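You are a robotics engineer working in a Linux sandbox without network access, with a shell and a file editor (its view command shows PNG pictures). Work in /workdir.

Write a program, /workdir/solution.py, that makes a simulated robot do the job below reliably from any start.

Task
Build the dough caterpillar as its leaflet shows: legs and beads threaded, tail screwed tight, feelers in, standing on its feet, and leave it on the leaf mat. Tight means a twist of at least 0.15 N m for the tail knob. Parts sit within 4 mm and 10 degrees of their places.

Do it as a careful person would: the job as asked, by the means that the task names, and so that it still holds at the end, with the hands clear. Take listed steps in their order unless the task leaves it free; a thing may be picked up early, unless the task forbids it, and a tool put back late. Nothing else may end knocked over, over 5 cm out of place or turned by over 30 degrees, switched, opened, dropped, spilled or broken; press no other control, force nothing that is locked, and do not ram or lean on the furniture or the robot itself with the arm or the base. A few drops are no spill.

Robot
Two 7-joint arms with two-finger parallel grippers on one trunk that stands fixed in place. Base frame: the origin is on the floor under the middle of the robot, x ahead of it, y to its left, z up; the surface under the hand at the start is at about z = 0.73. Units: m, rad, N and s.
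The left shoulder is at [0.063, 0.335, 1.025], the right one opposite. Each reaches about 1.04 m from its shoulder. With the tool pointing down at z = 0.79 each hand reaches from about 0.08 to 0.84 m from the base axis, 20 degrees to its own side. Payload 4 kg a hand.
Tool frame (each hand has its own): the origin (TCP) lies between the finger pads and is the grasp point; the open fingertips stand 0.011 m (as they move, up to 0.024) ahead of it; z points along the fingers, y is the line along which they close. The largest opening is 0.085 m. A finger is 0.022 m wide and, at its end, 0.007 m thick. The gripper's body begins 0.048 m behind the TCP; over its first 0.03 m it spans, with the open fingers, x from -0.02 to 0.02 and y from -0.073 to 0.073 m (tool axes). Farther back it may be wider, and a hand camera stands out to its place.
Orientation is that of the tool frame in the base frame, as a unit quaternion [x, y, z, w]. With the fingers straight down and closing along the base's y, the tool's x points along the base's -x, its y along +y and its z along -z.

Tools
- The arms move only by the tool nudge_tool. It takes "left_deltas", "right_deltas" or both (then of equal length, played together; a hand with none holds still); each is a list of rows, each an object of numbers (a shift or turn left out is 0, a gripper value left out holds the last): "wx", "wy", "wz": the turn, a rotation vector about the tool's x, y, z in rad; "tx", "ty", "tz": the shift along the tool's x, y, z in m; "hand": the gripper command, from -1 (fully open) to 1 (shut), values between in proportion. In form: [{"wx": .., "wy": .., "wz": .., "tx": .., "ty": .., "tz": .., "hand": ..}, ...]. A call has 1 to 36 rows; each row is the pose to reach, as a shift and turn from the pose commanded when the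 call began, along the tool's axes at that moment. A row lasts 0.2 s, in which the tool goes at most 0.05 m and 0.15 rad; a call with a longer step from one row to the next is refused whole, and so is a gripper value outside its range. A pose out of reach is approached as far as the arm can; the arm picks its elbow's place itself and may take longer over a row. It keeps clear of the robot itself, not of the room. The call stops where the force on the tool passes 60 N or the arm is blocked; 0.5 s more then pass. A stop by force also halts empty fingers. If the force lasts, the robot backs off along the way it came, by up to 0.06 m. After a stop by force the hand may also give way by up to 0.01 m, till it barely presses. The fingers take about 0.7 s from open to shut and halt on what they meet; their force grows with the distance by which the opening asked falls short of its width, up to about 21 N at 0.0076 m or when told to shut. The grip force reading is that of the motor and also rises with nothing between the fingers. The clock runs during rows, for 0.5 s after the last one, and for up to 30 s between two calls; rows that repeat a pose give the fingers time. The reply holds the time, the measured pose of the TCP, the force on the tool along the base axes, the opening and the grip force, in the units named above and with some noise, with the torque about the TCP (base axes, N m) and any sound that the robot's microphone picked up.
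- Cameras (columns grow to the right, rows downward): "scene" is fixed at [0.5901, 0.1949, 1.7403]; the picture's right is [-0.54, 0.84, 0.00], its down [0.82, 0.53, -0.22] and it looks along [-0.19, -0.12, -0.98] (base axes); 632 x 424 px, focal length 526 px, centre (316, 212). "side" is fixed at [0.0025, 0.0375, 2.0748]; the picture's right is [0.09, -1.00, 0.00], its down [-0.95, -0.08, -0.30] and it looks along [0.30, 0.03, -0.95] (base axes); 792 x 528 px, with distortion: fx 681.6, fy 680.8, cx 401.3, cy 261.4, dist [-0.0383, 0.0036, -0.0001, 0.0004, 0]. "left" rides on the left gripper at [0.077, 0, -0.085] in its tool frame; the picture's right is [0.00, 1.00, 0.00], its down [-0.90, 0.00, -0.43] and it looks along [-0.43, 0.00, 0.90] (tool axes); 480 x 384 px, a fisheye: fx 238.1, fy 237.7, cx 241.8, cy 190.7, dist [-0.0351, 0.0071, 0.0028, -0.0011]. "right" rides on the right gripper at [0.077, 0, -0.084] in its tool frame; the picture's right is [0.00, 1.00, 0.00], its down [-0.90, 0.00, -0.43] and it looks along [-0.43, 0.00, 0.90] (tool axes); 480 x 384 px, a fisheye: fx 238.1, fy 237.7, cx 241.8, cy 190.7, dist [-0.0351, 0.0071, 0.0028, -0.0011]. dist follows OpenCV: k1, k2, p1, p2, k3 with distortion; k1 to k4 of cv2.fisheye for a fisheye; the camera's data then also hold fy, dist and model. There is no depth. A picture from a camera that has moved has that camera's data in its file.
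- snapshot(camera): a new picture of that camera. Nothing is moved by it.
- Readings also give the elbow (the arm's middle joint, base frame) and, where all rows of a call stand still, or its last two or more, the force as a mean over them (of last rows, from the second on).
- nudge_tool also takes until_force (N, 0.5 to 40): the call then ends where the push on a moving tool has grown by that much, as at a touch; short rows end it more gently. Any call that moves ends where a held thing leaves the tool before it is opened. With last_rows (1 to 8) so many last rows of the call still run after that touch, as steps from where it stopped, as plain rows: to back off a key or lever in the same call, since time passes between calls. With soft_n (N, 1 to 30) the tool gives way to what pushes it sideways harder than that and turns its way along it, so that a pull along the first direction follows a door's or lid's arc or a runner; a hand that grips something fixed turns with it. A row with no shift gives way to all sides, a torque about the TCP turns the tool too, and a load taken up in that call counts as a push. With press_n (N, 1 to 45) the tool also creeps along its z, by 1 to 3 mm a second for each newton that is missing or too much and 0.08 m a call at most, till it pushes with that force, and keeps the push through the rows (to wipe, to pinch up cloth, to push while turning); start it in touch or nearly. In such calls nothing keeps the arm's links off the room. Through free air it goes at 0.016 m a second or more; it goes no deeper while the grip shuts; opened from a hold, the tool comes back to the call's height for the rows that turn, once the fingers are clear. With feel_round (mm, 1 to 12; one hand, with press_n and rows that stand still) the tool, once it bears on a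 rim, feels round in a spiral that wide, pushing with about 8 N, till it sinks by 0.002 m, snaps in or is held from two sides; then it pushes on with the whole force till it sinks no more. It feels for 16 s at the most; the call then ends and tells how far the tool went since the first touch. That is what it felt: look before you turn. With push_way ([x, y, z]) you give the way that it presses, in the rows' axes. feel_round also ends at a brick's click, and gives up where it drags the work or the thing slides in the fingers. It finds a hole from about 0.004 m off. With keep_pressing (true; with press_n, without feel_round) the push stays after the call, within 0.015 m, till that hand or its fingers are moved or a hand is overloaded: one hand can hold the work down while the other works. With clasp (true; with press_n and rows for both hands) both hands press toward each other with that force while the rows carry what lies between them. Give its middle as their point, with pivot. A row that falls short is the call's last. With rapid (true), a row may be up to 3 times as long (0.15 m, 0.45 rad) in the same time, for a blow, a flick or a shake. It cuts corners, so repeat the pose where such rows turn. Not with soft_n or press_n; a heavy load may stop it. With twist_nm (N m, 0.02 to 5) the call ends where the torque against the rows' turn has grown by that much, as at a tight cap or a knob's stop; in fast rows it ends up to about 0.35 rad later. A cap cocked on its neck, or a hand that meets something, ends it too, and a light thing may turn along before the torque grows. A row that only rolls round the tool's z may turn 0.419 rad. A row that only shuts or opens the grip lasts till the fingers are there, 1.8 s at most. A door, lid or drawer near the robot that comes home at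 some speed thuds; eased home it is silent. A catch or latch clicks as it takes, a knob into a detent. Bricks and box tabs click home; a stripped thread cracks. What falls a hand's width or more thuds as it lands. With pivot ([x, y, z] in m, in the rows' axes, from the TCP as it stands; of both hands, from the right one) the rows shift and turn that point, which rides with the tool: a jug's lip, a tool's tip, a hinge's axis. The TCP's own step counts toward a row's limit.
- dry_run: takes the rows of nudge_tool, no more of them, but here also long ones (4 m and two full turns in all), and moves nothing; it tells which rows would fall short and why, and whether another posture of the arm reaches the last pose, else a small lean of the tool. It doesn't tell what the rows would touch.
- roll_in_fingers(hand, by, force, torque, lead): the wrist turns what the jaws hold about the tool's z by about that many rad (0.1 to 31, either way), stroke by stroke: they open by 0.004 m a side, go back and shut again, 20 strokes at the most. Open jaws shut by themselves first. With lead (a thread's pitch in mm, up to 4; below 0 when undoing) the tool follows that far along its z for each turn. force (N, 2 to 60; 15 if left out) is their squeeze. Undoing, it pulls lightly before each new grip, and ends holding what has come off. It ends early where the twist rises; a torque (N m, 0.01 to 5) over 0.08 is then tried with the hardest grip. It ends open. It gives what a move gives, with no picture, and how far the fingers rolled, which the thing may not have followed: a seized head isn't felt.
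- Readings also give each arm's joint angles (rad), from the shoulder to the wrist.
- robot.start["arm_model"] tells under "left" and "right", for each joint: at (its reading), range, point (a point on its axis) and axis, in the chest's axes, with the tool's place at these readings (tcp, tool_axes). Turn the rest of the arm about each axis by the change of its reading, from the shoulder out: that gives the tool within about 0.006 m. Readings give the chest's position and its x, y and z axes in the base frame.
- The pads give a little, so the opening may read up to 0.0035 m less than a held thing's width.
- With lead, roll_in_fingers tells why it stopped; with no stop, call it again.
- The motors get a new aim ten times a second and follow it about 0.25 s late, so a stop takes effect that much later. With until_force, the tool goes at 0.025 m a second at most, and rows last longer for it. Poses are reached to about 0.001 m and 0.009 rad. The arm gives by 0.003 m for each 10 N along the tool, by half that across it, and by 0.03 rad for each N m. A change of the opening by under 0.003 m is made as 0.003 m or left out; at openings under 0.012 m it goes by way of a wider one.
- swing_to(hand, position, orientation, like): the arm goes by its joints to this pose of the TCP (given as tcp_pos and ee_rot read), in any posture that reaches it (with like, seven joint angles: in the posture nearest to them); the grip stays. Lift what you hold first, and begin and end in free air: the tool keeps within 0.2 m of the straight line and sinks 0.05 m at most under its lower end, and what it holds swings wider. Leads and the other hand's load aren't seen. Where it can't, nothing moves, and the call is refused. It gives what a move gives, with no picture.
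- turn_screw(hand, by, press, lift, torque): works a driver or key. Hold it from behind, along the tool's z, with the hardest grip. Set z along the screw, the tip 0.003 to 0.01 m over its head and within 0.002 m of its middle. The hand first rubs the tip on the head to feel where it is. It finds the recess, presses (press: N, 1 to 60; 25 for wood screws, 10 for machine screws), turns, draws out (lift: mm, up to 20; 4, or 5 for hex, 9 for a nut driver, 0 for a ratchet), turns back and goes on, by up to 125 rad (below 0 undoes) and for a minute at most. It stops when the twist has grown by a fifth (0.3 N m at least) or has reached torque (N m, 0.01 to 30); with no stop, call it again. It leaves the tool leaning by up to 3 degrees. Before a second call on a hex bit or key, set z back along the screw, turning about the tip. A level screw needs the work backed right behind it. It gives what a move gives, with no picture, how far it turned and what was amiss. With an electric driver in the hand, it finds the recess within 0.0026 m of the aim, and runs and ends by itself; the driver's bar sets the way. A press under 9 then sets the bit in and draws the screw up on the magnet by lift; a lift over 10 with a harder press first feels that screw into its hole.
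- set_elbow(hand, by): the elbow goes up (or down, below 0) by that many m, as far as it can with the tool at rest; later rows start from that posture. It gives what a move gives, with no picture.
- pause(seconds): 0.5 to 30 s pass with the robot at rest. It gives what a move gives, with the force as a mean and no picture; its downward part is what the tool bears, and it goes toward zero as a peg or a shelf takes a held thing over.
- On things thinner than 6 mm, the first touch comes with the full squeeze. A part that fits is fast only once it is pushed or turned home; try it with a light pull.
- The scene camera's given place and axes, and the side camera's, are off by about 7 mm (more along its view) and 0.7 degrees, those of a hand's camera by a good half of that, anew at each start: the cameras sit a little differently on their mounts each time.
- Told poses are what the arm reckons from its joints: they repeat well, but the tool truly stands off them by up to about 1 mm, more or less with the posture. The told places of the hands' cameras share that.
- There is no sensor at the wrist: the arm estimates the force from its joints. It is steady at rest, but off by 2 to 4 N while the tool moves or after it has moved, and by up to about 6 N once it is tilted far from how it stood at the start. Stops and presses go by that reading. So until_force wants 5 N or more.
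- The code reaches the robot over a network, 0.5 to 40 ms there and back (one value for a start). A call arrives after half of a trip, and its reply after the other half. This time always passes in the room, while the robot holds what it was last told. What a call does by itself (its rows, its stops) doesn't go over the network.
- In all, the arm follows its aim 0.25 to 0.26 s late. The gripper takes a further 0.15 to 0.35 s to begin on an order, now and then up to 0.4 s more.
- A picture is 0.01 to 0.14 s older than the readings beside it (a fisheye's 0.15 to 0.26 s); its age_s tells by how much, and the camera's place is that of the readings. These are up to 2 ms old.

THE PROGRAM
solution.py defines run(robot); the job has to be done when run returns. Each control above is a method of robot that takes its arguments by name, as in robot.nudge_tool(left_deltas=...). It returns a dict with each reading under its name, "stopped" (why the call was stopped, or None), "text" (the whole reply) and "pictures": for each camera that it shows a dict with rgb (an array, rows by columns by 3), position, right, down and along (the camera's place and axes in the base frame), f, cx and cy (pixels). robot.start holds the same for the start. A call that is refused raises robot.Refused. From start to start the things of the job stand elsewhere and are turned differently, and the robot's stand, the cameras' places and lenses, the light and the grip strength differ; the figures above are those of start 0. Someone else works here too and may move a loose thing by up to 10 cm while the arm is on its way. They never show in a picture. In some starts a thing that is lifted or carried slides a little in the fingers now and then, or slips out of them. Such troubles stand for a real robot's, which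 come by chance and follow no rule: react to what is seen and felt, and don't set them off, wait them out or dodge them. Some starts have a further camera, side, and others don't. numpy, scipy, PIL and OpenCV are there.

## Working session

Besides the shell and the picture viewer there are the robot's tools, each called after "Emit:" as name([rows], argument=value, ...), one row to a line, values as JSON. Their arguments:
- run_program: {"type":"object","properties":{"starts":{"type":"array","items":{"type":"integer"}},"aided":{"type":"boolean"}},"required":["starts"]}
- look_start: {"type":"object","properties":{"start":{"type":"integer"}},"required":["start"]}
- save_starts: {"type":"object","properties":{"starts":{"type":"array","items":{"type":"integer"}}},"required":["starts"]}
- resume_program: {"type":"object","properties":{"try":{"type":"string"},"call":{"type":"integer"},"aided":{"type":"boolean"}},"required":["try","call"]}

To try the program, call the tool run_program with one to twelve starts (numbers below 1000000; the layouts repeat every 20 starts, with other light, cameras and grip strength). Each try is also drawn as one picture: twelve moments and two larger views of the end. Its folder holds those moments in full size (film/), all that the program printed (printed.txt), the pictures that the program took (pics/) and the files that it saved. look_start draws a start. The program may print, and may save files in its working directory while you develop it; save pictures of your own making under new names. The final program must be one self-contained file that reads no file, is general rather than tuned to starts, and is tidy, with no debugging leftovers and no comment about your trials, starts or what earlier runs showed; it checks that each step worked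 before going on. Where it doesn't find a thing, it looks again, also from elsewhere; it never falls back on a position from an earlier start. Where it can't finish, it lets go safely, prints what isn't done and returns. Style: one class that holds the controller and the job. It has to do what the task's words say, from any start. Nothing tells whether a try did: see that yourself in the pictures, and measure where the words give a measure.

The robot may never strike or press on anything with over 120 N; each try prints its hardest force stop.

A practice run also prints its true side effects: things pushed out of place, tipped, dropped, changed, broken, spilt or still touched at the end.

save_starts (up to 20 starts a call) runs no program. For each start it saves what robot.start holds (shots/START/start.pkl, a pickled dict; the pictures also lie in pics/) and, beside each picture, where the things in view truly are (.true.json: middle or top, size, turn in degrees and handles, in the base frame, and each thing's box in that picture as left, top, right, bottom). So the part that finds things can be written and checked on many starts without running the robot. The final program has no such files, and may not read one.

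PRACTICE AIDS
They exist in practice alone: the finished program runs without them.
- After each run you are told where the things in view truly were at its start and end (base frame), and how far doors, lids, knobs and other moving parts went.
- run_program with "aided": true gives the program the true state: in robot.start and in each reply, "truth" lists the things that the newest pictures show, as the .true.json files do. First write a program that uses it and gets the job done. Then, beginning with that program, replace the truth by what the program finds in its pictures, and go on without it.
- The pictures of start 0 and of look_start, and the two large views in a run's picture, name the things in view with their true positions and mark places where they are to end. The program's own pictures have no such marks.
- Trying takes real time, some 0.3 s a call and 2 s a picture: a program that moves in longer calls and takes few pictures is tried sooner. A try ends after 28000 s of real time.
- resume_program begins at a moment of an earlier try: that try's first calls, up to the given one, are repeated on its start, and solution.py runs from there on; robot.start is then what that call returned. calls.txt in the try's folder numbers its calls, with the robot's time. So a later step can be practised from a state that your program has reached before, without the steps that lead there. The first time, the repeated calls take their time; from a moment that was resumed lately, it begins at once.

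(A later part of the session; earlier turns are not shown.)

Emit:
run_program(starts=[36,37,13,6], aided=true)

```text
start 36: the program ran to its end; ended at 551 s after 440 calls; force stops 0; side effects: none; picture: runs/055_start36/film.png
truly, at the start (base frame, m): leaf mat top [0.535, 0.04, 0.732], turned -90.0 degrees; caterpillar head middle [0.503, 0.014, 0.864], turned 10.0 degrees; leg piece middle [0.364, 0.091, 0.735], turned -16.0 degrees; dough bead middle [0.361, -0.034, 0.748], turned 76.0 degrees; dough bead middle [0.437, 0.336, 0.748], turned 76.0 degrees; leg piece middle [0.337, -0.201, 0.735], turned 18.0 degrees; dough bead middle [0.352, -0.116, 0.748], turned 96.0 degrees; dough bead middle [0.373, 0.203, 0.748], turned 91.0 degrees; leg piece middle [0.349, 0.343, 0.735], turned 145.0 degrees; dough bead middle [0.464, -0.238, 0.748], turned 83.0 degrees; feeler middle [0.544, 0.356, 0.765], turned 70.0 degrees; feeler middle [0.528, 0.311, 0.765], turned 70.0 degrees; tail knob middle [0.534, -0.221, 0.747], turned -64.0 degrees; door lever middle [0.089, 0.522, 1.021], turned to -0.0 degrees (shut 0.0, open 40.0); feeler block middle [0.536, 0.334, 0.741], turned -110.0 degrees; dough caterpillar leaflet middle [0.754, 0.001, 0.863], turned -92.0 degrees
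truly, at the end (base frame, m): leaf mat top [0.535, 0.04, 0.732], turned -90.0 degrees; caterpillar head middle [0.503, 0.014, 0.864], turned 10.0 degrees; leg piece middle [0.364, 0.091, 0.735], turned -16.0 degrees; dough bead middle [0.398, 0.019, 0.748], turned 75.0 degrees; dough bead middle [0.437, 0.335, 0.748], turned 75.0 degrees; leg piece middle [0.337, -0.201, 0.735], turned 18.0 degrees; dough bead middle [0.352, -0.115, 0.748], turned 105.0 degrees; dough bead middle [0.369, 0.202, 0.748], turned 91.0 degrees; leg piece middle [0.349, 0.343, 0.735], turned 145.0 degrees; dough bead middle [0.462, -0.239, 0.748], turned 75.0 degrees; feeler middle [0.544, 0.356, 0.765], turned 70.0 degrees; feeler middle [0.528, 0.311, 0.765], turned 70.0 degrees; tail knob middle [0.534, -0.221, 0.747], turned -64.0 degrees; feeler block middle [0.536, 0.334, 0.741], turned -110.0 degrees; heart middle [0.467, -0.383, 0.739], turned -80.0 degrees; dough caterpillar leaflet middle [0.754, 0.001, 0.863], turned -92.0 degrees
truly, parts that move: door lever turns from 0 (shut) to 40 (open) degrees: -0 at the start, -0 to -0 on the way, -0 at the end

start 37: the program ran to its end; ended at 567 s after 438 calls; force stops 0; side effects: none; picture: runs/055_start37/film.png
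truly, at the start (base frame, m): leaf mat top [0.535, 0.04, 0.732], turned -90.0 degrees; caterpillar head middle [0.519, 0.085, 0.864], turned 17.0 degrees; leg piece middle [0.344, 0.105, 0.735], turned -12.0 degrees; dough bead middle [0.321, 0.011, 0.748], turned 110.0 degrees; dough bead middle [0.456, 0.285, 0.748], turned 90.0 degrees; leg piece middle [0.364, -0.249, 0.735], turned 53.0 degrees; dough bead middle [0.362, -0.107, 0.748], turned 86.0 degrees; dough bead middle [0.383, 0.212, 0.748], turned 60.0 degrees; leg piece middle [0.367, 0.32, 0.735], turned 140.0 degrees; dough bead middle [0.478, -0.249, 0.748], turned 121.0 degrees; feeler middle [0.557, 0.343, 0.765], turned 53.0 degrees; feeler middle [0.527, 0.305, 0.765], turned 53.0 degrees; tail knob middle [0.693, -0.204, 0.747], turned -86.0 degrees; door lever middle [0.089, 0.522, 1.021], turned to -0.0 degrees (shut 0.0, open 40.0); feeler block middle [0.542, 0.324, 0.741], turned -127.0 degrees; dough caterpillar leaflet middle [0.755, 0.055, 0.863], turned -91.0 degrees
truly, at the end (base frame, m): leaf mat top [0.535, 0.04, 0.732], turned -90.0 degrees; caterpillar head middle [0.519, 0.085, 0.864], turned 17.0 degrees; leg piece middle [0.344, 0.105, 0.735], turned -12.0 degrees; dough bead middle [0.317, 0.013, 0.748], turned 105.0 degrees; dough bead middle [0.454, 0.287, 0.748], turned 92.0 degrees; leg piece middle [0.364, -0.249, 0.735], turned 53.0 degrees; dough bead middle [0.358, -0.107, 0.748], turned 89.0 degrees; dough bead middle [0.383, 0.216, 0.748], turned 59.0 degrees; leg piece middle [0.367, 0.32, 0.735], turned 140.0 degrees; dough bead middle [0.474, -0.247, 0.748], turned 119.0 degrees; feeler middle [0.557, 0.343, 0.765], turned 53.0 degrees; feeler middle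 [0.527, 0.305, 0.765], turned 53.0 degrees; tail knob middle [0.693, -0.204, 0.747], turned -86.0 degrees; feeler block middle [0.542, 0.324, 0.741], turned -127.0 degrees; heart middle [0.467, -0.383, 0.739], turned -80.0 degrees; door lever middle [0.089, 0.522, 1.021], turned to -0.0 degrees (shut 0.0, open 40.0)
truly, parts that move: door lever turns from 0 (shut) to 40 (open) degrees: -0 at the start, -0 to -0 on the way, -0 at the end

start 13: the program ran to its end; ended at 506 s after 390 calls; force stops 0; side effects: none; picture: runs/055_start13/film.png
truly, at the start (base frame, m): leaf mat top [0.535, 0.04, 0.732], turned -90.0 degrees; caterpillar head middle [0.551, -0.007, 0.864], turned 20.0 degrees; leg piece middle [0.338, 0.082, 0.735], turned 0.0 degrees; dough bead middle [0.389, 0.005, 0.748], turned 92.0 degrees; dough bead middle [0.51, 0.335, 0.748], turned 85.0 degrees; leg piece middle [0.397, -0.198, 0.735], turned 4.0 degrees; dough bead middle [0.382, -0.064, 0.748], turned 66.0 degrees; dough bead middle [0.379, 0.206, 0.748], turned 67.0 degrees; leg piece middle [0.416, 0.332, 0.735], turned -172.0 degrees; dough bead middle [0.498, -0.215, 0.748], turned 89.0 degrees; feeler middle [0.618, 0.331, 0.765], turned 78.0 degrees; feeler middle [0.608, 0.284, 0.765], turned 78.0 degrees; tail knob middle [0.595, -0.205, 0.747], turned -59.0 degrees; feeler block middle [0.613, 0.307, 0.741], turned -102.0 degrees
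truly, at the end (base frame, m): leaf mat top [0.535, 0.04, 0.732], turned -90.0 degrees; caterpillar head middle [0.551, -0.007, 0.864], turned 20.0 degrees; leg piece middle [0.338, 0.082, 0.735], turned 0.0 degrees; dough bead middle [0.323, -0.017, 0.748], turned 93.0 degrees; dough bead middle [0.588, 0.335, 0.75], turned 94.0 degrees; leg piece middle [0.397, -0.198, 0.735], turned 4.0 degrees; dough bead middle [0.445, -0.089, 0.75], turned 101.0 degrees; dough bead middle [0.38, 0.205, 0.748], turned 75.0 degrees; leg piece middle [0.416, 0.332, 0.735], turned -172.0 degrees; dough bead middle [0.499, -0.219, 0.748], turned 90.0 degrees; feeler middle [0.637, 0.325, 0.765], turned 79.0 degrees; feeler middle [0.616, 0.284, 0.765], turned 66.0 degrees; tail knob middle [0.595, -0.205, 0.747], turned -59.0 degrees; feeler block middle [0.626, 0.304, 0.741], turned -112.0 degrees; heart middle [0.467, -0.383, 0.739], turned -80.0 degrees; door lever middle [0.088, 0.522, 1.021], turned to -0.0 degrees (shut 0.0, open 40.0)
truly, parts that move: door lever turns from 0 (shut) to 40 (open) degrees: -0 at the start, -0 to -0 on the way, -0 at the end

start 6: the program ran to its end; ended at 574 s after 443 calls; force stops 0; side effects: none; picture: runs/055_start6/film.png
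truly, at the start (base frame, m): leaf mat top [0.535, 0.04, 0.732], turned -90.0 degrees; caterpillar head middle [0.518, -0.014, 0.864], turned -14.0 degrees; leg piece middle [0.326, 0.087, 0.735], turned -14.0 degrees; dough bead middle [0.334, -0.011, 0.748], turned 102.0 degrees; dough bead middle [0.453, 0.339, 0.748], turned 71.0 degrees; leg piece middle [0.356, -0.237, 0.735], turned 53.0 degrees; dough bead middle [0.311, -0.083, 0.748], turned 80.0 degrees; dough bead middle [0.333, 0.171, 0.748], turned 84.0 degrees; leg piece middle [0.346, 0.301, 0.735], turned -171.0 degrees; dough bead middle [0.485, -0.216, 0.748], turned 77.0 degrees; feeler middle [0.566, 0.348, 0.765], turned 78.0 degrees; feeler middle [0.556, 0.301, 0.765], turned 78.0 degrees; tail knob middle [0.557, -0.234, 0.747], turned -82.0 degrees; door lever middle [0.089, 0.522, 1.021], turned to -0.0 degrees (shut 0.0, open 40.0); feeler block middle [0.561, 0.324, 0.741], turned -102.0 degrees
truly, at the end (base frame, m): leaf mat top [0.535, 0.04, 0.732], turned -90.0 degrees; caterpillar head middle [0.518, -0.014, 0.864], turned -14.0 degrees; leg piece middle [0.326, 0.087, 0.735], turned -14.0 degrees; dough bead middle [0.389, -0.04, 0.748], turned 105.0 degrees; dough bead middle [0.452, 0.338, 0.748], turned 75.0 degrees; leg piece middle [0.356, -0.237, 0.735], turned 53.0 degrees; dough bead middle [0.311, -0.084, 0.748], turned 75.0 degrees; dough bead middle [0.329, 0.17, 0.748], turned 75.0 degrees; leg piece middle [0.346, 0.301, 0.735], turned -171.0 degrees; dough bead middle [0.485, -0.216, 0.748], turned 75.0 degrees; feeler middle [0.566, 0.348, 0.765], turned 78.0 degrees; feeler middle [0.556, 0.301, 0.765], turned 78.0 degrees; tail knob middle [0.557, -0.234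, 0.747], turned -82.0 degrees; feeler block middle [0.561, 0.324, 0.741], turned -102.0 degrees; heart middle [0.467, -0.383, 0.739], turned -80.0 degrees; door lever middle [0.089, 0.522, 1.021], turned to -0.0 degrees (shut 0.0, open 40.0)
truly, parts that move: door lever turns from 0 (shut) to 40 (open) degrees: -0 at the start, -0 to -0 on the way, -0 at the end
```

```bash
cd /workdir; for d in runs/055*; do echo "== $d"; grep "^##" $d/log.txt | cut -d' ' -f2- | tr -s ' '; done
```

```text
== runs/055_start13
blue left 40 0 w 40.0 F 0.6 push [2.3, 1.4, 1.1] dz -0.2 | up w 40.0 F 0.50 change [ 0.3 -0.2 0.9 0.1 0.4 -0. ] true-est [ 0.1 -2. -1.2] tilt 0
blue right 39 0 w 39.6 F 0.6 push [-2.7, 0.0, 2.1] dz 0.2 | up w 39.6 F 1.17 change [-0.1 0. -9.5 0. -0.8 0. ] true-est [-0.4 -1.8 0.3] tilt 25
blue left 40 1 w 40.4 F 1.5 push [0.4, 2.0, 0.8] dz 0.5 | up w 40.4 F 1.13 change [-0.1 0. -0.1 -0. -0. 0. ] true-est [0.1 0.8 0.4] tilt 0
blue left 40 0 w 39.2 F 2.6 push [1.2, 1.8, 1.7] dz 0.4 | up w 39.2 F 2.37 change [ 0.1 0. 0.2 -0. -0.1 0. ] true-est [-0.5 -1.5 -0.6] tilt 0
blue left 39 0 w 39.6 F 2.6 push [-0.2, 2.9, 0.9] dz 12.0 | up w 39.6 F 2.33 change [ 0.3 0. 3.1 -0. -0.8 -0. ] true-est [-0.7 -1.3 -0.6] tilt 0
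ERR blue 40 1 the right hand has lost its part
ERR orange 40 0 the left hand has lost its part
ERR orange 39 0 there is no safe way to take the orange
ERR orange 40 1 there is no safe way to take the orange
orange right 40 0 w 40.0 F 2.0 push [-0.3, -1.4, 4.0] dz 1.6 | up w 40.0 F 1.53 change [ 0.2 0.2 0.7 0.1 -0.8 0. ] true-est [ 0.3 -1.7 -0.7] tilt 0
orange right 39 0 w 39.6 F 2.2 push [-0.4, -0.9, 0.6] dz 11.6 | up w 39.6 F 2.10 change [ 0.4 0.2 4.9 -0. -0.8 0. ] true-est [ 0.3 -1.7 -1.5] tilt 1
orange right 40 1 w 40.0 F 2.9 push [1.1, -0.6, 3.9] dz 1.1 | up w 40.0 F 1.90 change [ 0.1 -0. 0.1 -0. 0.3 0. ] true-est [-0.2 -0. -0.3] tilt 0
ERR red 40 0 the right hand has lost its part
red right 39 0 w 39.6 F 0.4 push [-0.6, 0.7, 2.6] dz 0.1 | up w 39.6 F 0.40 change [-0.1 0.2 -7.8 -0. -0.8 -0. ] true-est [ 1.1 -1.7 -0.4] tilt 22
ERR red 40 1 the right hand has lost its part
== runs/055_start36
blue right 40 0 w 40.0 F 1.2 push [1.1, -1.9, 2.3] dz 0.2 | up w 39.6 F 1.43 change [-0. -0. -0.1 -0. -0. -0. ] true-est [-0.3 0.3 -1.1] tilt 0
ERR blue 39 0 the right hand has lost its part
blue left 40 1 w 40.4 F 2.1 push [-0.9, -1.0, 4.9] dz 0.5 | up w 40.4 F 1.50 change [ 0. -0.1 0. 0. -0. 0. ] true-est [ 0.5 0.5 -0.3] tilt 0
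blue left 40 0 w 41.2 F 1.3 push [1.1, -1.8, 1.9] dz 0.5 | up w 40.8 F 1.07 change [ 0. -0. 0.1 -0. -0.1 -0. ] true-est [-1.7 0.7 -1.3] tilt 0
blue left 39 0 w 40.0 F 1.8 push [1.5, -2.2, 4.4] dz 0.7 | up w 40.0 F 1.97 change [ 0. -0. -0. -0. 0. 0.] true-est [-2.1 -0.1 -0.6] tilt 0
blue left 40 1 w 40.8 F 1.1 push [-0.5, -1.4, 6.2] dz 0.2 | up w 40.4 F 0.90 change [ 0. 0. 0. -0. 0. -0.] true-est [ 0.1 -1.3 -1. ] tilt 0
orange left 40 0 w 40.4 F 0.8 push [-1.5, -3.5, 3.3] dz 0.6 | up w 40.0 F 1.13 change [ 0. 0. -0. 0. -0.1 -0. ] true-est [ 0.5 -0.4 -0.8] tilt 0
orange left 39 0 w 39.6 F 1.4 push [0.3, -2.7, 3.3] dz 0.0 | up w 39.6 F 1.23 change [-0. -0. -0. 0. -0.1 0. ] true-est [-0.2 -0.8 -0. ] tilt 0
orange left 40 1 w 40.4 F 1.1 push [-0.6, -0.2, 5.0] dz 0.1 | up w 40.0 F 1.27 change [-0.1 -0. -0. -0. -0. 0. ] true-est [-0.3 0.4 -0.3] tilt 0
orange right 40 0 w 40.8 F 1.5 push [0.7, -3.1, 2.7] dz 0.3 | up w 40.4 F 1.60 change [ 0.2 -0.1 1.2 0. -0.8 -0. ] true-est [-2.3 -0.9 -0.9] tilt 0
orange right 39 0 w 39.6 F 1.1 push [2.0, -2.0, 1.0] dz 0.4 | up w 39.6 F 1.57 change [ 0. 0. 0.1 -0. -0.1 -0. ] true-est [ 0.4 0.5 -0.9] tilt 0
orange right 40 1 w 40.8 F 1.0 push [0.6, -1.6, 1.4] dz 0.2 | up w 40.8 F 1.27 change [-0.1 0. -0.1 -0. -0.1 0. ] true-est [ 0.4 0.1 -0.8] tilt 0
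red right 40 0 w 40.8 F 1.4 push [0.1, -2.1, 1.8] dz 0.4 | up w 40.8 F 1.23 change [ 0.2 -0.3 0.5 0. -0.8 -0. ] true-est [-0.9 2. -1. ] tilt 0
red right 39 0 w 39.6 F 2.0 push [-0.6, -2.5, 3.5] dz 0.2 | up w 39.3 F 0.93 change [-0. 0. -0.1 0. -0.1 -0. ] true-est [ 0.5 -0.6 -0.8] tilt 0
red right 40 1 w 40.8 F 1.3 push [0.2, -2.0, 1.7] dz 0.7 | up w 40.8 F 1.00 change [ 0.1 -0.1 0.1 -0. 0.2 -0. ] true-est [-0.1 -0.1 -0.9] tilt 0
== runs/055_start37
blue left 40 0 w 40.0 F 2.3 push [1.1, -0.9, 2.2] dz 0.6 | up w 40.0 F 2.20 change [ 0.2 0.4 0.6 -0.1 -0.8 0. ] true-est [ 1.1 1.9 -0.7] tilt 0
ERR blue 39 0 the left hand has lost its part
blue left 40 1 w 40.3 F 1.1 push [1.1, -0.8, 0.8] dz 0.5 | up w 40.3 F 0.73 change [ 0.2 -0. 0.1 0. -0. 0. ] true-est [-0.5 0.7 -0. ] tilt 0
blue right 40 0 w 40.3 F 0.9 push [-0.7, -0.8, -2.3] dz -0.5 | up w 40.0 F 1.13 change [ 0.5 -0. -0.3 -0.3 -0.4 -0. ] true-est [-2.5 1.6 -0.5] tilt 0
blue right 39 0 w 39.2 F 1.8 push [0.8, -0.2, 0.6] dz -0.1 | up w 39.2 F 1.70 change [ 0.3 0.2 -0.9 -0.4 -0. 0. ] true-est [-0.7 0.8 0.3] tilt 0
blue right 40 1 w 40.3 F 1.1 push [-0.5, 0.7, -1.2] dz 0.1 | up w 40.3 F 1.10 change [-0. -0. 1.4 -0.2 -0.8 -0. ] true-est [-0.5 -0. -1.5] tilt 0
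orange left 40 0 w 39.6 F 2.5 push [1.4, -0.6, 1.5] dz 0.0 | up w 39.6 F 2.23 change [ 0.1 0. 0.2 0. -0.1 0. ] true-est [1.4 2. 0.4] tilt 0
ERR orange 39 0 the left hand has lost its part
orange left 40 1 w 40.9 F 1.6 push [1.8, -1.2, 0.7] dz -0.0 | up w 40.9 F 1.00 change [ 0.1 0. 0.1 -0. 0.1 -0. ] true-est [0.3 0.2 0.1] tilt 0
orange right 40 0 w 40.3 F 0.6 push [1.1, -1.4, -2.5] dz -0.1 | up w 40.3 F 1.30 change [ 0.4 -0.5 0.7 0.2 -0.4 0. ] true-est [-2.5 0.6 -1.2] tilt 0
orange right 39 0 w 39.6 F 1.4 push [-0.3, 0.0, -0.2] dz -0.0 | up w 39.6 F 1.27 change [ 0. 0. 0.1 0. -0. 0. ] true-est [-1. 0.6 -0.8] tilt 0
orange right 40 1 w 40.3 F 1.5 push [-0.9, 1.1, -1.2] dz 0.1 | up w 40.3 F 1.23 change [ 0.1 0. 0.1 -0. 0.2 -0. ] true-est [ 0.8 0.4 -0.3] tilt 0
red right 40 0 w 40.9 F 1.4 push [1.0, -0.6, -1.6] dz 0.2 | up w 40.9 F 1.27 change [ 0. 0. 0.1 -0. -0.1 0. ] true-est [-2.9 -1.3 -0.5] tilt 0
ERR red 39 0 the right hand has lost its part
red right 40 1 w 40.3 F 2.1 push [-0.2, -0.1, -0.4] dz 0.4 | up w 40.0 F 1.63 change [ 0.2 0. 0.2 -0. 0.2 -0. ] true-est [ 0.5 -0.4 -0.6] tilt 0
== runs/055_start6
ERR blue 40 0 the right hand has lost its part
blue right 39 0 w 39.7 F 1.6 push [-1.5, -0.3, 1.0] dz -0.0 | up w 39.7 F 1.23 change [ 0. -0.1 0.1 0. -0. 0. ] true-est [-0.2 0.3 -0.8] tilt 0
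blue right 40 1 w 39.7 F 2.3 push [0.1, 0.6, 2.7] dz 0.3 | up w 39.7 F 1.13 change [ 0.6 -0. 0.4 -0.1 0.4 0. ] true-est [ 0.4 0.2 -0.9] tilt 0
blue left 40 0 w 39.9 F 2.1 push [-0.5, 0.5, 2.4] dz -0.1 | up w 39.9 F 1.80 change [ 0.2 -0.2 0.6 -0.1 -0.8 0. ] true-est [-2.6 -1.2 -1.2] tilt 0
blue left 39 0 w 39.7 F 2.4 push [0.5, 0.7, 4.6] dz 0.7 | up w 39.3 F 2.13 change [ 0.2 -0.2 0.5 -0. -0.8 0. ] true-est [-3.5 -1.4 -1.3] tilt 0
blue right 40 1 w 40.3 F 1.0 push [-1.1, 0.9, 2.0] dz -0.2 | up w 40.3 F 1.17 change [-0. -0.1 2.3 0. -0.8 -0. ] true-est [ 0.7 1. -1.5] tilt 0
orange left 40 0 w 40.3 F 0.8 push [-1.0, -0.3, 0.2] dz 0.4 | up w 40.3 F 0.90 change [ 0.1 -0.1 -1.8 0. 0.4 0. ] true-est [-1. -1.5 0.3] tilt 8
orange left 39 0 w 39.3 F 2.1 push [-0.8, 0.0, 1.9] dz 0.6 | up w 38.9 F 1.67 change [ 0. 0. 0.1 -0. -0.1 -0. ] true-est [ 0. -0.3 -0.9] tilt 0
orange left 40 1 w 40.3 F 1.0 push [-2.1, -0.5, 3.4] dz 0.9 | up w 40.3 F 1.10 change [ 0.1 -0.1 0.1 0. 0.1 0. ] true-est [-1.4 -0.5 -0.3] tilt 0
orange right 40 0 w 38.9 F 1.9 push [-2.0, -0.1, 3.3] dz 0.4 | up w 38.9 F 1.90 change [ 0. -0. 0. 0. -0.1 0. ] true-est [-0.6 0.4 -0.4] tilt 0
orange right 39 0 w 39.3 F 2.3 push [-0.4, 1.3, 2.0] dz -0.2 | up w 39.3 F 1.73 change [ 0. 0. 0.1 0. -0.2 0. ] true-est [ 0.3 -0. -0. ] tilt 0
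orange right 40 1 w 40.3 F 1.1 push [-0.5, 1.4, 2.4] dz 0.9 | up w 40.3 F 1.10 change [ 0. -0. 0. 0. -0. 0.] true-est [ 0.9 0.1 -0.2] tilt 0
red right 40 0 w 39.3 F 1.6 push [-1.5, 0.0, 3.5] dz 0.4 | up w 39.3 F 1.70 change [ 0. -0. -0. 0. -0. 0.] true-est [ 0.1 -1.2 -0.5] tilt 0
red right 39 0 w 39.7 F 0.8 push [-1.8, -1.2, 2.6] dz 0.3 | up w 39.7 F 1.20 change [-0. -0. -0.1 0. -0.1 0. ] true-est [ 2.2 -1.2 -0.5] tilt 0
red right 40 1 w 39.9 F 1.1 push [-0.2, -0.1, 1.4] dz 0.7 | up w 39.9 F 1.07 change [-0.1 -0.1 -0.1 -0. -0.1 0. ] true-est [ 0.4 0.3 -0.4] tilt 0
```

```bash
cd /workdir; wc -l src/*; cat src/f_control.py
```

```text
  118 src/a_geometry.py
  134 src/b_shapes.py
  204 src/c_seeing.py
  164 src/d_finding.py
   93 src/e_arms.py
  478 src/f_control.py
  322 src/g_job.py
    4 src/z_run.py
 1517 total


# ------------------------------------------------------------------ the controller and the job

WIDE = 0.085                           # the fingers' greatest opening
CLEAR = 1.06                           # a height of the tool at which it passes over the rod
FAR = 0.6                              # how far ahead the arms reach at that height
SIDE = 0.49                            # how far to the side the arms may reach
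HOVER, LIFT = 0.12, 0.075              # over a grasp: for a look, and for carrying
LEAN = 40 * DEG                        # at this lean the rod passes between the hand's parts
ROD_ROOM = 45 * MM                     # how much of the rod fits under the palm of an upright hand
EASY, AWKWARD, RECKLESS = 3, 7, 15     # costs of a plan
# Where each hand rests and watches the table, and from where else it may look: x, y, heading.
LOOKOUTS = {"left": [(0.47, 0.32, -90), (0.55, 0.25, -180), (0.42, 0.22, 0)],
            "right": [(0.47, -0.17, 90), (0.55, -0.25, 180), (0.42, -0.10, 0)]}
REST_POSTURE = (0.4, 0.25, 0.5, 1.4, -0.1, 1.5, -1.5)
# Shifts in mm and turns in degrees with which a hole is felt for.
PROBES = [(0, 0, 0), (0, 0, 0), (1.5, 0, 0), (-1.5, 0, 0), (0, 1.5, 3), (0, -1.5, -3),
          (3, 0, -3), (-3, 0, 3)]
# From the middle of the mat: where the head stands, and where a part may be put in between.
WORK_SPOT = (-0.045, 0.06)
SPARE_SPOTS = [(0.055, -0.14), (-0.05, -0.14), (-0.18, 0.04), (-0.16, -0.16)]
PITCH = 1.25 * MM                      # of the tail's thread
THREAD, FREE_RUN = 41.0, 34.0          # how far the knob turns in all, and surely freely
STROKE = 3.3                           # how far the wrist turns it at one go
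TWIST = 0.21                           # N m, to which it is tightened
ATTEMPTS = 36                          # steps and setbacks after which the job is given up


def other(hand):
    return HANDS[1 - HANDS.index(hand)]


def overhead(pose):
    """The tool with its fingers down, high over a pose or as near to that as it reaches."""
    return aim(np.minimum(origin(at_height(pose, CLEAR)), (FAR, SIDE, CLEAR)), heading_of(pose))


def grip_on(point, reach, lean=0.0):
    """A tool pose that has the point so many mm ahead of the TCP."""
    return aim(point, 0, lean) @ frame((0, 0, -reach * MM))


def workable(tool):
    """Whether the tool comes from above and closes level."""
    return tool[2, 2] < -0.55 and abs(tool[2, 1]) < 0.25


def errand_to(ends, depth, kind, grips, tolls=(0,)):
    """To take a kind of part by one of the grips, bring it to one of the ends and lower it so far.

    Each end has a toll: the cost of what remains to be done from there.
    """
    ways = PARTS[kind].ways
    return Record(kind=kind, grips=grips, depth=depth, tolls=np.repeat(tolls, len(ways)),
                  ends=np.concatenate([end @ ways for end in ends]))


def errand_aside(places, kind, grips, tolls):
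    """To put a part by in one of the places; one that lies may also be taken straight from above."""
    reach = max(12, 25 - PARTS[kind].lying / MM)
    across = [grip_on((0, 0, 0), reach, lean * DEG) for lean in (90, -90)]
    return errand_to([moved(place, LIFT * UP) for place in places], LIFT, kind, grips + across, tolls)


# Tool poses in a part's frame. Legs and beads have leaning grips and straight ones.
LEG_GRIPS = ([aim((-12 * MM, 0, 20.3 * MM), 0, LEAN)],
             [aim((-7.5 * MM, 0, 19.5 * MM), heading) for heading in (0, np.pi)])
BEAD_GRIPS = [grip_on((0, 0, 0), 12, LEAN)], [grip_on((0, 0, 0), 12)]
KNOB_GRIP = grip_on((0, 0, 0), 13)
RIGHTING_GRIPS = [grip_on((0, 0, -4 * MM), 17.5, lean * DEG) for lean in (45, -45)]
FEELER_GRIPS = [grip_on((0, 0, 0), 13.5), aim((0, 0, 0), 0, 45 * DEG) @ frame((0.0064, 0, -0.0193))]
# The same in the head's frame, where the standing work is held from the side.
HEAD_GRIP = grip_on((0, 0, 2 * MM), 8, 50 * DEG)
TOE_GRIP = WAIST @ upright((0, 0, 0), np.pi) @ grip_on((-29.3 * MM, 0, 0), 6, 45 * DEG)
STAND_OFF = frame((0, 0, -0.11))               # from such a grip to a look at the work
FACING = {"left": 15 * DEG, "right": 0.0}      # the heading with which a hand faces the head

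# Where the work is held: its width there and the openings to which the fingers shut in turn, in
# mm, and the force that is enough. The head and the beads don't bear a hard grip.
HOLDS = {"head": (51, (45, 41.5), 11), "knob": (32, (0,), 0), "leg": (28, (0,), 0),
         "toes": (56, (46,), 0), "waist": (33, (37.2, 34, 30.8, 27.6), 4)}


class Builder:
    """Controls both arms and builds the caterpillar."""

    def __init__(self, robot):
        self.robot, self.readings = robot, robot.start
        self.arms = {hand: arm_model(robot.start, hand) for hand in HANDS}
        self.aims = {hand: self.tool(hand) for hand in HANDS}   # the poses last commanded
        self.resting = set()
        self.mounts = {}               # each hand's camera in the frame of its tool
        self.views = []                # of the last survey
        self.tried = []                # the grasps begun since a part was last delivered
        self.mat = self.leaflet = None
        self.body = None               # the head's pose
        self.squared = False           # whether the work has been seen to stand right
        self.count = 0                 # the parts on the rod
        self.turned = 0.0              # how far the knob is screwed on
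        self.tight = False
        self.feelers = []              # the holes that have theirs

    # -------------------------------------------------------------- moving

    def tool(self, hand):
        turn = Rotation.from_quat(self.readings[f"{hand}_ee_rot"]).as_rotvec()
        return frame(self.readings[f"{hand}_tcp_pos"], turn)

    def joints(self, hand):
        return np.array([self.readings[f"{hand}_joint angles"]])

    def opening(self, hand):
        return self.readings[f"{hand}_gripper_width"]

    def call(self, name, **arguments):
        try:
            self.readings = getattr(self.robot, name)(**arguments)
        except self.robot.Refused as refusal:
            raise RuntimeError(f"{name} was refused: {refusal}") from refusal

    def play(self, hand, steps, exact=True, **options):
        """Runs rows of shifts and turns; tells whether they ended at a touch that was felt for."""
        rows = [dict(zip(("tx", "ty", "tz", "wx", "wy", "wz"), map(float, step))) for step in steps]
        self.resting.discard(hand)
        self.call("nudge_tool", **{f"{hand}_deltas": rows}, **options)
        wanted, tool = self.aims[hand] @ frame(steps[-1][:3], steps[-1][3:]), self.tool(hand)
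        stopped = self.readings["stopped"]
        if not stopped and norm(origin(wanted) - origin(tool)) < 8 * MM:
            self.aims[hand] = between(wanted, tool, 0, 0 if options else 0.3)
            return False
        self.aims[hand] = tool
        if stopped and "as much as was asked" in stopped:
            return True
        if stopped or exact:
            raise RuntimeError(stopped or f"the {hand} hand fell short")
        return False

    def move(self, hand, *goals, speed=0.2, spin=0.7, **options):
        """Takes the tool through the goals in straight lines; tells whether it felt a touch."""
        pose, joints, path = self.aims[hand], self.joints(hand), []
        for goal in goals:
            foreseen = follow(self.arms[hand], joints, goal[None])
            swing = foreseen.swing[0]
            length, angle = difference(pose @ frame(turn=swing * pose[2, :3]), goal)
            rows = int(max(length / speed, (abs(swing) + angle) / spin) / 0.2) + 1
            path += [between(pose, goal, swing, (row + 1) / rows) for row in range(rows)]
            pose, joints = goal, foreseen.joints
        while path:
            ahead = inv(self.aims[hand]) @ np.array(path[:36])
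            steps = np.c_[origin(ahead), turn_of(ahead)]
            count = np.argmax(np.r_[norm(steps[:, 3:], axis=1) > 2.8, True])
            if self.play(hand, steps[:count], **options):
                return True
            path = path[count:]
        return False

    def travel(self, hand, goal):
        self.move(hand, overhead(self.aims[hand]), overhead(goal), goal)

    def ease_in(self, hand, goal):
        """The last stretch to a grasp, on which nothing should be met."""
        if self.move(hand, goal, until_force=10):
            raise RuntimeError(f"the {hand} hand met something on its way to a grasp")

    def grip(self, hand, opening):
        self.call("nudge_tool", **{f"{hand}_deltas": [{"hand": 1 - 2 * opening / WIDE}]})

    def go_to_lookout(self, hand, number=0):
        x, y, heading = LOOKOUTS[hand][number]
        goal = aim((x, y, CLEAR + 0.05), heading * DEG)
        self.move(hand, overhead(self.aims[hand]), goal, exact=False)
        self.grip(hand, WIDE)
        if number == 0:
            if (abs(self.joints(hand) - REST_POSTURE).max() > 0.7
                    or difference(self.aims[hand], goal)[0] > 0.01):
                quaternion = Rotation.from_matrix(goal[:3, :3]).as_quat()
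                self.call("swing_to", hand=hand, position=origin(goal).tolist(),
                          orientation=quaternion.tolist(), like=list(REST_POSTURE))
                self.aims[hand] = goal
            self.resting.add(hand)

    def rest(self):
        """Lets go and takes the hands back, up and away, the higher one first."""
        for hand in sorted(set(HANDS) - self.resting, key=lambda hand: -self.tool(hand)[2, 3]):
            self.grip(hand, min(self.opening(hand) + 0.018, WIDE))
            pose = self.aims[hand]
            back = pose @ frame((0, 0, -np.clip(CLEAR - pose[2, 3], 0, 0.05)))
            self.move(hand, back, placed(back, origin(overhead(back))), speed=0.12, exact=False)
            self.go_to_lookout(hand)

    # -------------------------------------------------------------- looking

    def look(self, hand):
        self.call("pause", seconds=0.5)
        picture = self.robot.snapshot(camera=hand)["pictures"][hand]
        return make_view(picture, self.tool(hand), self.opening(hand), self.mounts.get(hand))

    def calibrate(self, hand):
        """Finds how the hand's camera truly sits."""
        for number in range(len(LOOKOUTS[hand])):
            if number:
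                self.go_to_lookout(hand, number)
            mount, score = find_mount(self.look(hand))
            if score > 0.35:
                self.mounts[hand] = mount
                return
        raise RuntimeError(f"the {hand} camera doesn't show its gripper clearly")

    def search(self, name, finder):
        """What a finder makes of the survey, with more views from elsewhere if need be."""
        found = finder(self.views)
        for number, hand in product((1, 2), HANDS):
            if not found:
                self.go_to_lookout(hand, number)
                self.views.append(self.look(hand))
                self.go_to_lookout(hand)
                found = finder(self.views)
        if not found:
            raise RuntimeError(f"no {name} is to be seen")
        return found

    def survey(self):
        """Looks the table over and notes how far the work has got."""
        self.rest()
        for hand in HANDS:
            if hand not in self.mounts:
                self.calibrate(hand)
                self.rest()
        self.views = [self.look(hand) for hand in HANDS]
        if self.mat is None:
            self.mat = self.search("mat", find_mat)[0]
            self.leaflet = find_leaflet(self.views[:2], self.mat)
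        body = self.search("head", lambda views: find_body(views, self.count, self.body))[0]
        distance, angle = (np.inf, np.inf) if self.body is None else difference(body, self.body)
        if distance > 10 * MM or angle > 10 * DEG:
            self.body, self.squared = body, False
        elif distance > 3 * MM:
            self.body = placed(self.body, origin(body))
        if self.tight:
            self.body = body
            self.feelers = [hole for hole in range(2) if not stands(body)
                            and has_feeler(self.views[:2], self.feeler_place(hole))]
        else:
            self.count = min(self.count, len(ORDER) - 1)   # a loose knob may have come off again
            part, place = PARTS[ORDER[self.count]], body @ PLACES[self.count]
            lifts = np.arange(0, ROD_TIP - TOPS[self.count], 6 * MM)
            self.count += any(is_there(self.views[:2], part, moved(place, lift * UP))
                              for lift in lifts)

    def work_shape(self):
        """All that is put together so far, as it stands."""
        return posed(body_shape(self.count), self.body) + [
            each for hole in self.feelers for each in posed(FEELER, self.feeler_place(hole))]

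    def loose(self, views):
        shape = self.work_shape()
        return [hiding(view, shape) for view in views]

    def feeler_place(self, hole):
        mouth = self.body @ frame(HOLES[hole], (0, -np.pi / 2, 0))
        return mouth @ upright((STICK - HOLE_DEPTH) * UP, np.pi / 2)

    # -------------------------------------------------------------- taking and carrying

    def surroundings(self, hand):
        """What a hand has to keep clear of, but for the work itself."""
        x, y, _ = LOOKOUTS[other(hand)][0]
        other_arm = [obstacle(x, y, (CLEAR + 0.04, 2), 0.1), obstacle((0.1, x), y, (1.36, 2), 0.06)]
        return (find_obstacles(self.loose(self.views)) + other_arm
                + [self.leaflet, obstacle((0, 1), (SIDE, 2), (0, 2))]
                + [obstacle(*origin(self.feeler_place(hole))[:2], (0, LYING + 0.066), 7.5 * MM)
                   for hole in self.feelers])

    def work_obstacles(self):
        (x, y, z), tail = apply(self.body, np.outer((0, TOPS[-1]), UP))
        if not stands(self.body):
            return [obstacle((x, tail[0]), (y, tail[1]), (0, z + 0.027), 0.03)]
        return [obstacle(x, y, (0, z + TOPS[self.count]), 0.04),
                obstacle(x, y, (0, z + ROD_TIP), 0.015)]

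    def plan(self, errand, poses):
        """The easiest way to run an errand with one of the loose parts at those poses.

        A straight grip is liked better than a leaning one, and a new grasp better than one that
        closes along the same line as one that has failed.
        """
        part, ends = PARTS[errand.kind], errand.ends
        takes = [(pose @ same, grip)
                 for pose, same, grip in product(poses, part.symmetries, errand.grips)
                 if workable(pose @ same @ grip) and any(map(workable, ends @ grip))]
        if not takes:
            return Record(cost=np.inf, toll=0, pose=poses[0])
        parts, grips = (np.array(column) for column in zip(*takes))
        grasps, plans = parts @ grips, []
        costs = 2 * (1 + grips[:, 2, 2]) + sum(
            3 * (apart(grasps, failed) < 0.03) * (grasps[:, :3, 1] @ failed[:3, 1]) ** 2
            for failed in self.tried[-3:])
        for hand in HANDS:
            arm, around = self.arms[hand], self.surroundings(hand)
            everything = around + self.work_obstacles()
            joints, reach = foresee(arm, self.joints(hand).repeat(len(parts), axis=0),
                                    [overhead(grasps), moved(grasps, HOVER * UP), grasps],
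                                    part.opening, everything, parts)
            choices = product(np.argsort(costs + reach)[:12], range(len(ends)), (0, 1))
            take, end, high = np.transpose([(take, end, high) for take, end, high in choices
                                            if workable(ends[end] @ grips[take])])
            over = ends[end] @ grips[take]
            lifted = at_height(grasps[take], np.where(high, CLEAR, grasps[take, 2, 3] + LIFT))
            away = (origin(lifted) - origin(over)) * (1, 1, 0)
            beside = moved(over, unit(away) * np.minimum(norm(away, axis=1), 0.13)[:, None])
            route = [lifted, at_height(beside, lifted[:, 2, 3]), beside]
            joints, carry = foresee(arm, joints[take], route, part.gripped, everything, parts[take])
            joints, lower = foresee(arm, joints, [over, moved(over, -errand.depth * UP)],
                                    part.gripped, around, parts[take])
            leave = 4 * follow(arm, joints, overhead(over)).strain ** 2
            total = ((costs + reach)[take] + carry + np.maximum(lower, leave) + 0.5 * high
                     + errand.tolls[end])
            best = np.argmin(total)
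            plans.append(Record(cost=total[best], toll=errand.tolls[end[best]], hand=hand, part=part,
                                pose=parts[take[best]], grip=grips[take[best]], end=ends[end[best]],
                                route=[poses[best] for poses in route]))
        return min(plans, key=lambda plan: plan.cost)

    def fetch(self, errand, poses):
        """Picks up one of the loose parts, in a way that suits the errand. Returns the load."""
        kind, part = errand.kind, PARTS[errand.kind]
        for _ in range(3):
            load = self.plan(errand, poses)
            if load.cost >= load.toll + RECKLESS:
                raise RuntimeError(f"there is no safe way to take the {kind}")
            hand = load.hand
            if other(hand) not in self.resting:
                self.go_to_lookout(other(hand))
            self.tried.append(load.pose @ load.grip)
            self.travel(hand, moved(load.pose @ load.grip, HOVER * UP))
            self.grip(hand, part.opening)
            views = self.loose([self.look(hand)])
            poses = find_parts(views, kind, self.mat)
            if not poses:
                raise RuntimeError(f"the {kind} is no longer where it was")
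            for pose in poses:
                same = min(pose @ part.symmetries, key=lambda each: difference(each, load.pose)[1])
                if np.all(difference(same, load.pose) < np.array([15 * MM, 20 * DEG])):
                    load.pose = same
                    return self.pick_up(load, views)
        raise RuntimeError(f"the {kind} isn't found the same twice")

    def pick_up(self, load, views):
        """Jaws that shut on a soft part may crush it: they are set above it and slid down over it."""
        hand, part = load.hand, load.part
        above = frame(22 * MM * part.soft * UP)
        load.pose, _ = fit_loose(views, part, part.shape, load.pose, 2, 8, (8, 5, 3, 2, 2))
        self.move(hand, moved(load.pose @ load.grip, 0.04 * UP))
        self.ease_in(hand, above @ load.pose @ load.grip)
        near = self.loose([self.look(hand)])   # from here a neighbour may hide the part
        pose, _ = fit_loose(views + near, part, part.shape, load.pose, 1, 4, (4, 3, 2, 2))
        if fit(near, part.shape, pose, (1, 1, 0.5, 0.1, 0.1, 1), (3, 2))[1] > 0.35:
            load.pose = pose
            self.move(hand, above @ pose @ load.grip, speed=0.02)
        self.grip(hand, part.squeeze)
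        if part.soft:
            self.move(hand, load.pose @ load.grip, speed=0.015, until_force=15)
        if self.grip_force(hand) < 0.0 or not self.spans(load):
            raise RuntimeError(f"the {hand} hand doesn't get hold of its part")
        load.held = placed(inv(load.grip), origin(inv(self.tool(hand)) @ load.pose) * (1, 0, 1))
        return load

    def grip_force(self, hand):
        """The mean force of the fingers, once they have come to rest."""
        forces = []
        for _ in range(4):
            self.call("pause", seconds=0.5)
            forces.append(self.readings[f"{hand}_finger_force"])
        return np.mean(forces[1:])

    def spans(self, load):
        return 0 < self.opening(load.hand) - load.part.gripped < 8 * MM

    def holds(self, load, view):
        """Whether the part is in the fingers; a soft one doesn't halt them, and has to be seen."""
        part = load.part
        return self.spans(load) and (
            not part.soft or cover(view, posed(part.shape, view.tool @ load.held), part.colour) > 0.3)

    def look_at_load(self, load, shape=None):
        """Notes how the part sits in the fingers; returns the view of all else."""
        view = self.look(load.hand)
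        if not self.holds(load, view):
            raise RuntimeError(f"the {load.hand} hand has lost its part")
        shape, near = shape or load.part.shape, [from_tool(view)]
        tilt = 0.3 if load.part.soft else 6    # the outline of a bead hardly tells one
        steady, score = fit(near, shape, load.held, (0.2, 0.2, 0.2, 0.3, 0.5, 0.3), (3, 2, 2))
        slid, better = clearest(fit(near, shape, load.held @ frame(turn=pitch * load.held[1, :3]),
                                    (1, 0.5, 3, 1, tilt, 1), (14, 8, 5, 3, 2, 2), load.held[:3, :3])
                                for pitch in np.array([0, -4, 4, -8, 8]) / 3 * tilt * DEG)
        load.held = slid if better > score + 0.08 else steady
        return hiding(view, posed(shape, view.tool @ load.held))

    def look_from_both_sides(self, load):
        """Two views from beside the load's end, the first from the side that the hand is on."""
        over = load.end @ inv(load.held)
        side = np.copysign(0.05, (inv(over) @ self.aims[load.hand])[1, 3])
        views = []
        for shift in (side, -side):
            self.move(load.hand, load.end @ inv(load.held) @ frame((0, shift, 0)), speed=0.1)
            views.append(self.look_at_load(load))
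        return views

    def deliver(self, load, placing):
        """Carries the load to its end and places it; where that fails, it is put back."""
        try:
            self.move(load.hand, *load.route, speed=0.15)
            placing(load)
            self.tried = []
        except RuntimeError:
            if self.holds(load, self.look(load.hand)):
                tool = self.aims[load.hand]
                end = load.end @ load.grip
                if apart(tool, end) < 0.08:
                    self.move(load.hand, at_height(tool, end[2, 3]), *load.route[:0:-1], speed=0.1)
                self.move(load.hand, load.route[0], speed=0.1)
                self.set_down(load, load.pose)
            raise

    def set_down(self, load, pose):
        end = pose @ inv(load.held)
        self.move(load.hand, at_height(end, self.aims[load.hand][2, 3]), moved(end, 0.012 * UP),
                  speed=0.1)
        self.move(load.hand, moved(end, 0.5 * MM * UP), until_force=6)

    def find_loose(self, kind):
        return self.search(f"loose {kind}",
                           lambda views: find_parts(self.loose(views), kind, self.mat))

    def spare_places(self, kind, poses):
        """The poses in which a part can be put by; one that lies may also be laid another way."""
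        part = PARTS[kind]
        ways = [] if kind == "feeler" else [frame(part.standing * UP)]
        if not all(map(stands, poses)):
            ways += [tipped(part.lying * UP, heading * DEG) for heading in (-90, -135, 180)]
        things = find_obstacles(self.loose(self.views)) + self.work_obstacles()
        places = []
        for x, y in SPARE_SPOTS:
            spot = self.mat @ frame((x, y, 0))
            point = origin(spot)
            if all(norm((np.clip(point, each.low, each.high) - point)[:2]) > each.radius + 0.04
                   for each in things):
                spot = at_height(spot, MAT_TOP if on_mat(self.mat, point[None]) else TABLE)
                places += [spot @ way for way in ways]
        return places

    def hemmed_in(self, load):
        return (load.cost > load.toll + AWKWARD and stands(self.body)
                and apart(load.pose, self.body) < 0.16)

    def put_by(self, errand, poses):
        """Takes a part to a spare place; where the work is in the way, that is moved first."""
        def stand(load):
            self.look_at_load(load)
            self.set_down(load, moved(load.end, -errand.depth * UP))

        load = self.plan(errand, poses)
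        away = np.copysign(0.09, self.body[1, 3] - load.pose[1, 3])
        if self.hemmed_in(load) and self.move_work(moved(self.body, (0, away, 0))):
            self.survey()
        self.deliver(self.fetch(errand, poses), stand)

    def bring(self, errand, grips, placing):
        """Runs an errand, unless the part had better be put by first, with one of those grips."""
        kind, poses = errand.kind, self.find_loose(errand.kind)
        load, places = self.plan(errand, poses), self.spare_places(kind, poses)
        if load.cost > EASY and places:
            tolls = [self.plan(errand, [place]).cost for place in places]
            aside = errand_aside(places, kind, grips, tolls)
            if self.hemmed_in(load) or self.plan(aside, poses).cost < load.cost:
                return self.put_by(aside, poses)
        self.deliver(self.fetch(errand, poses), placing)
```

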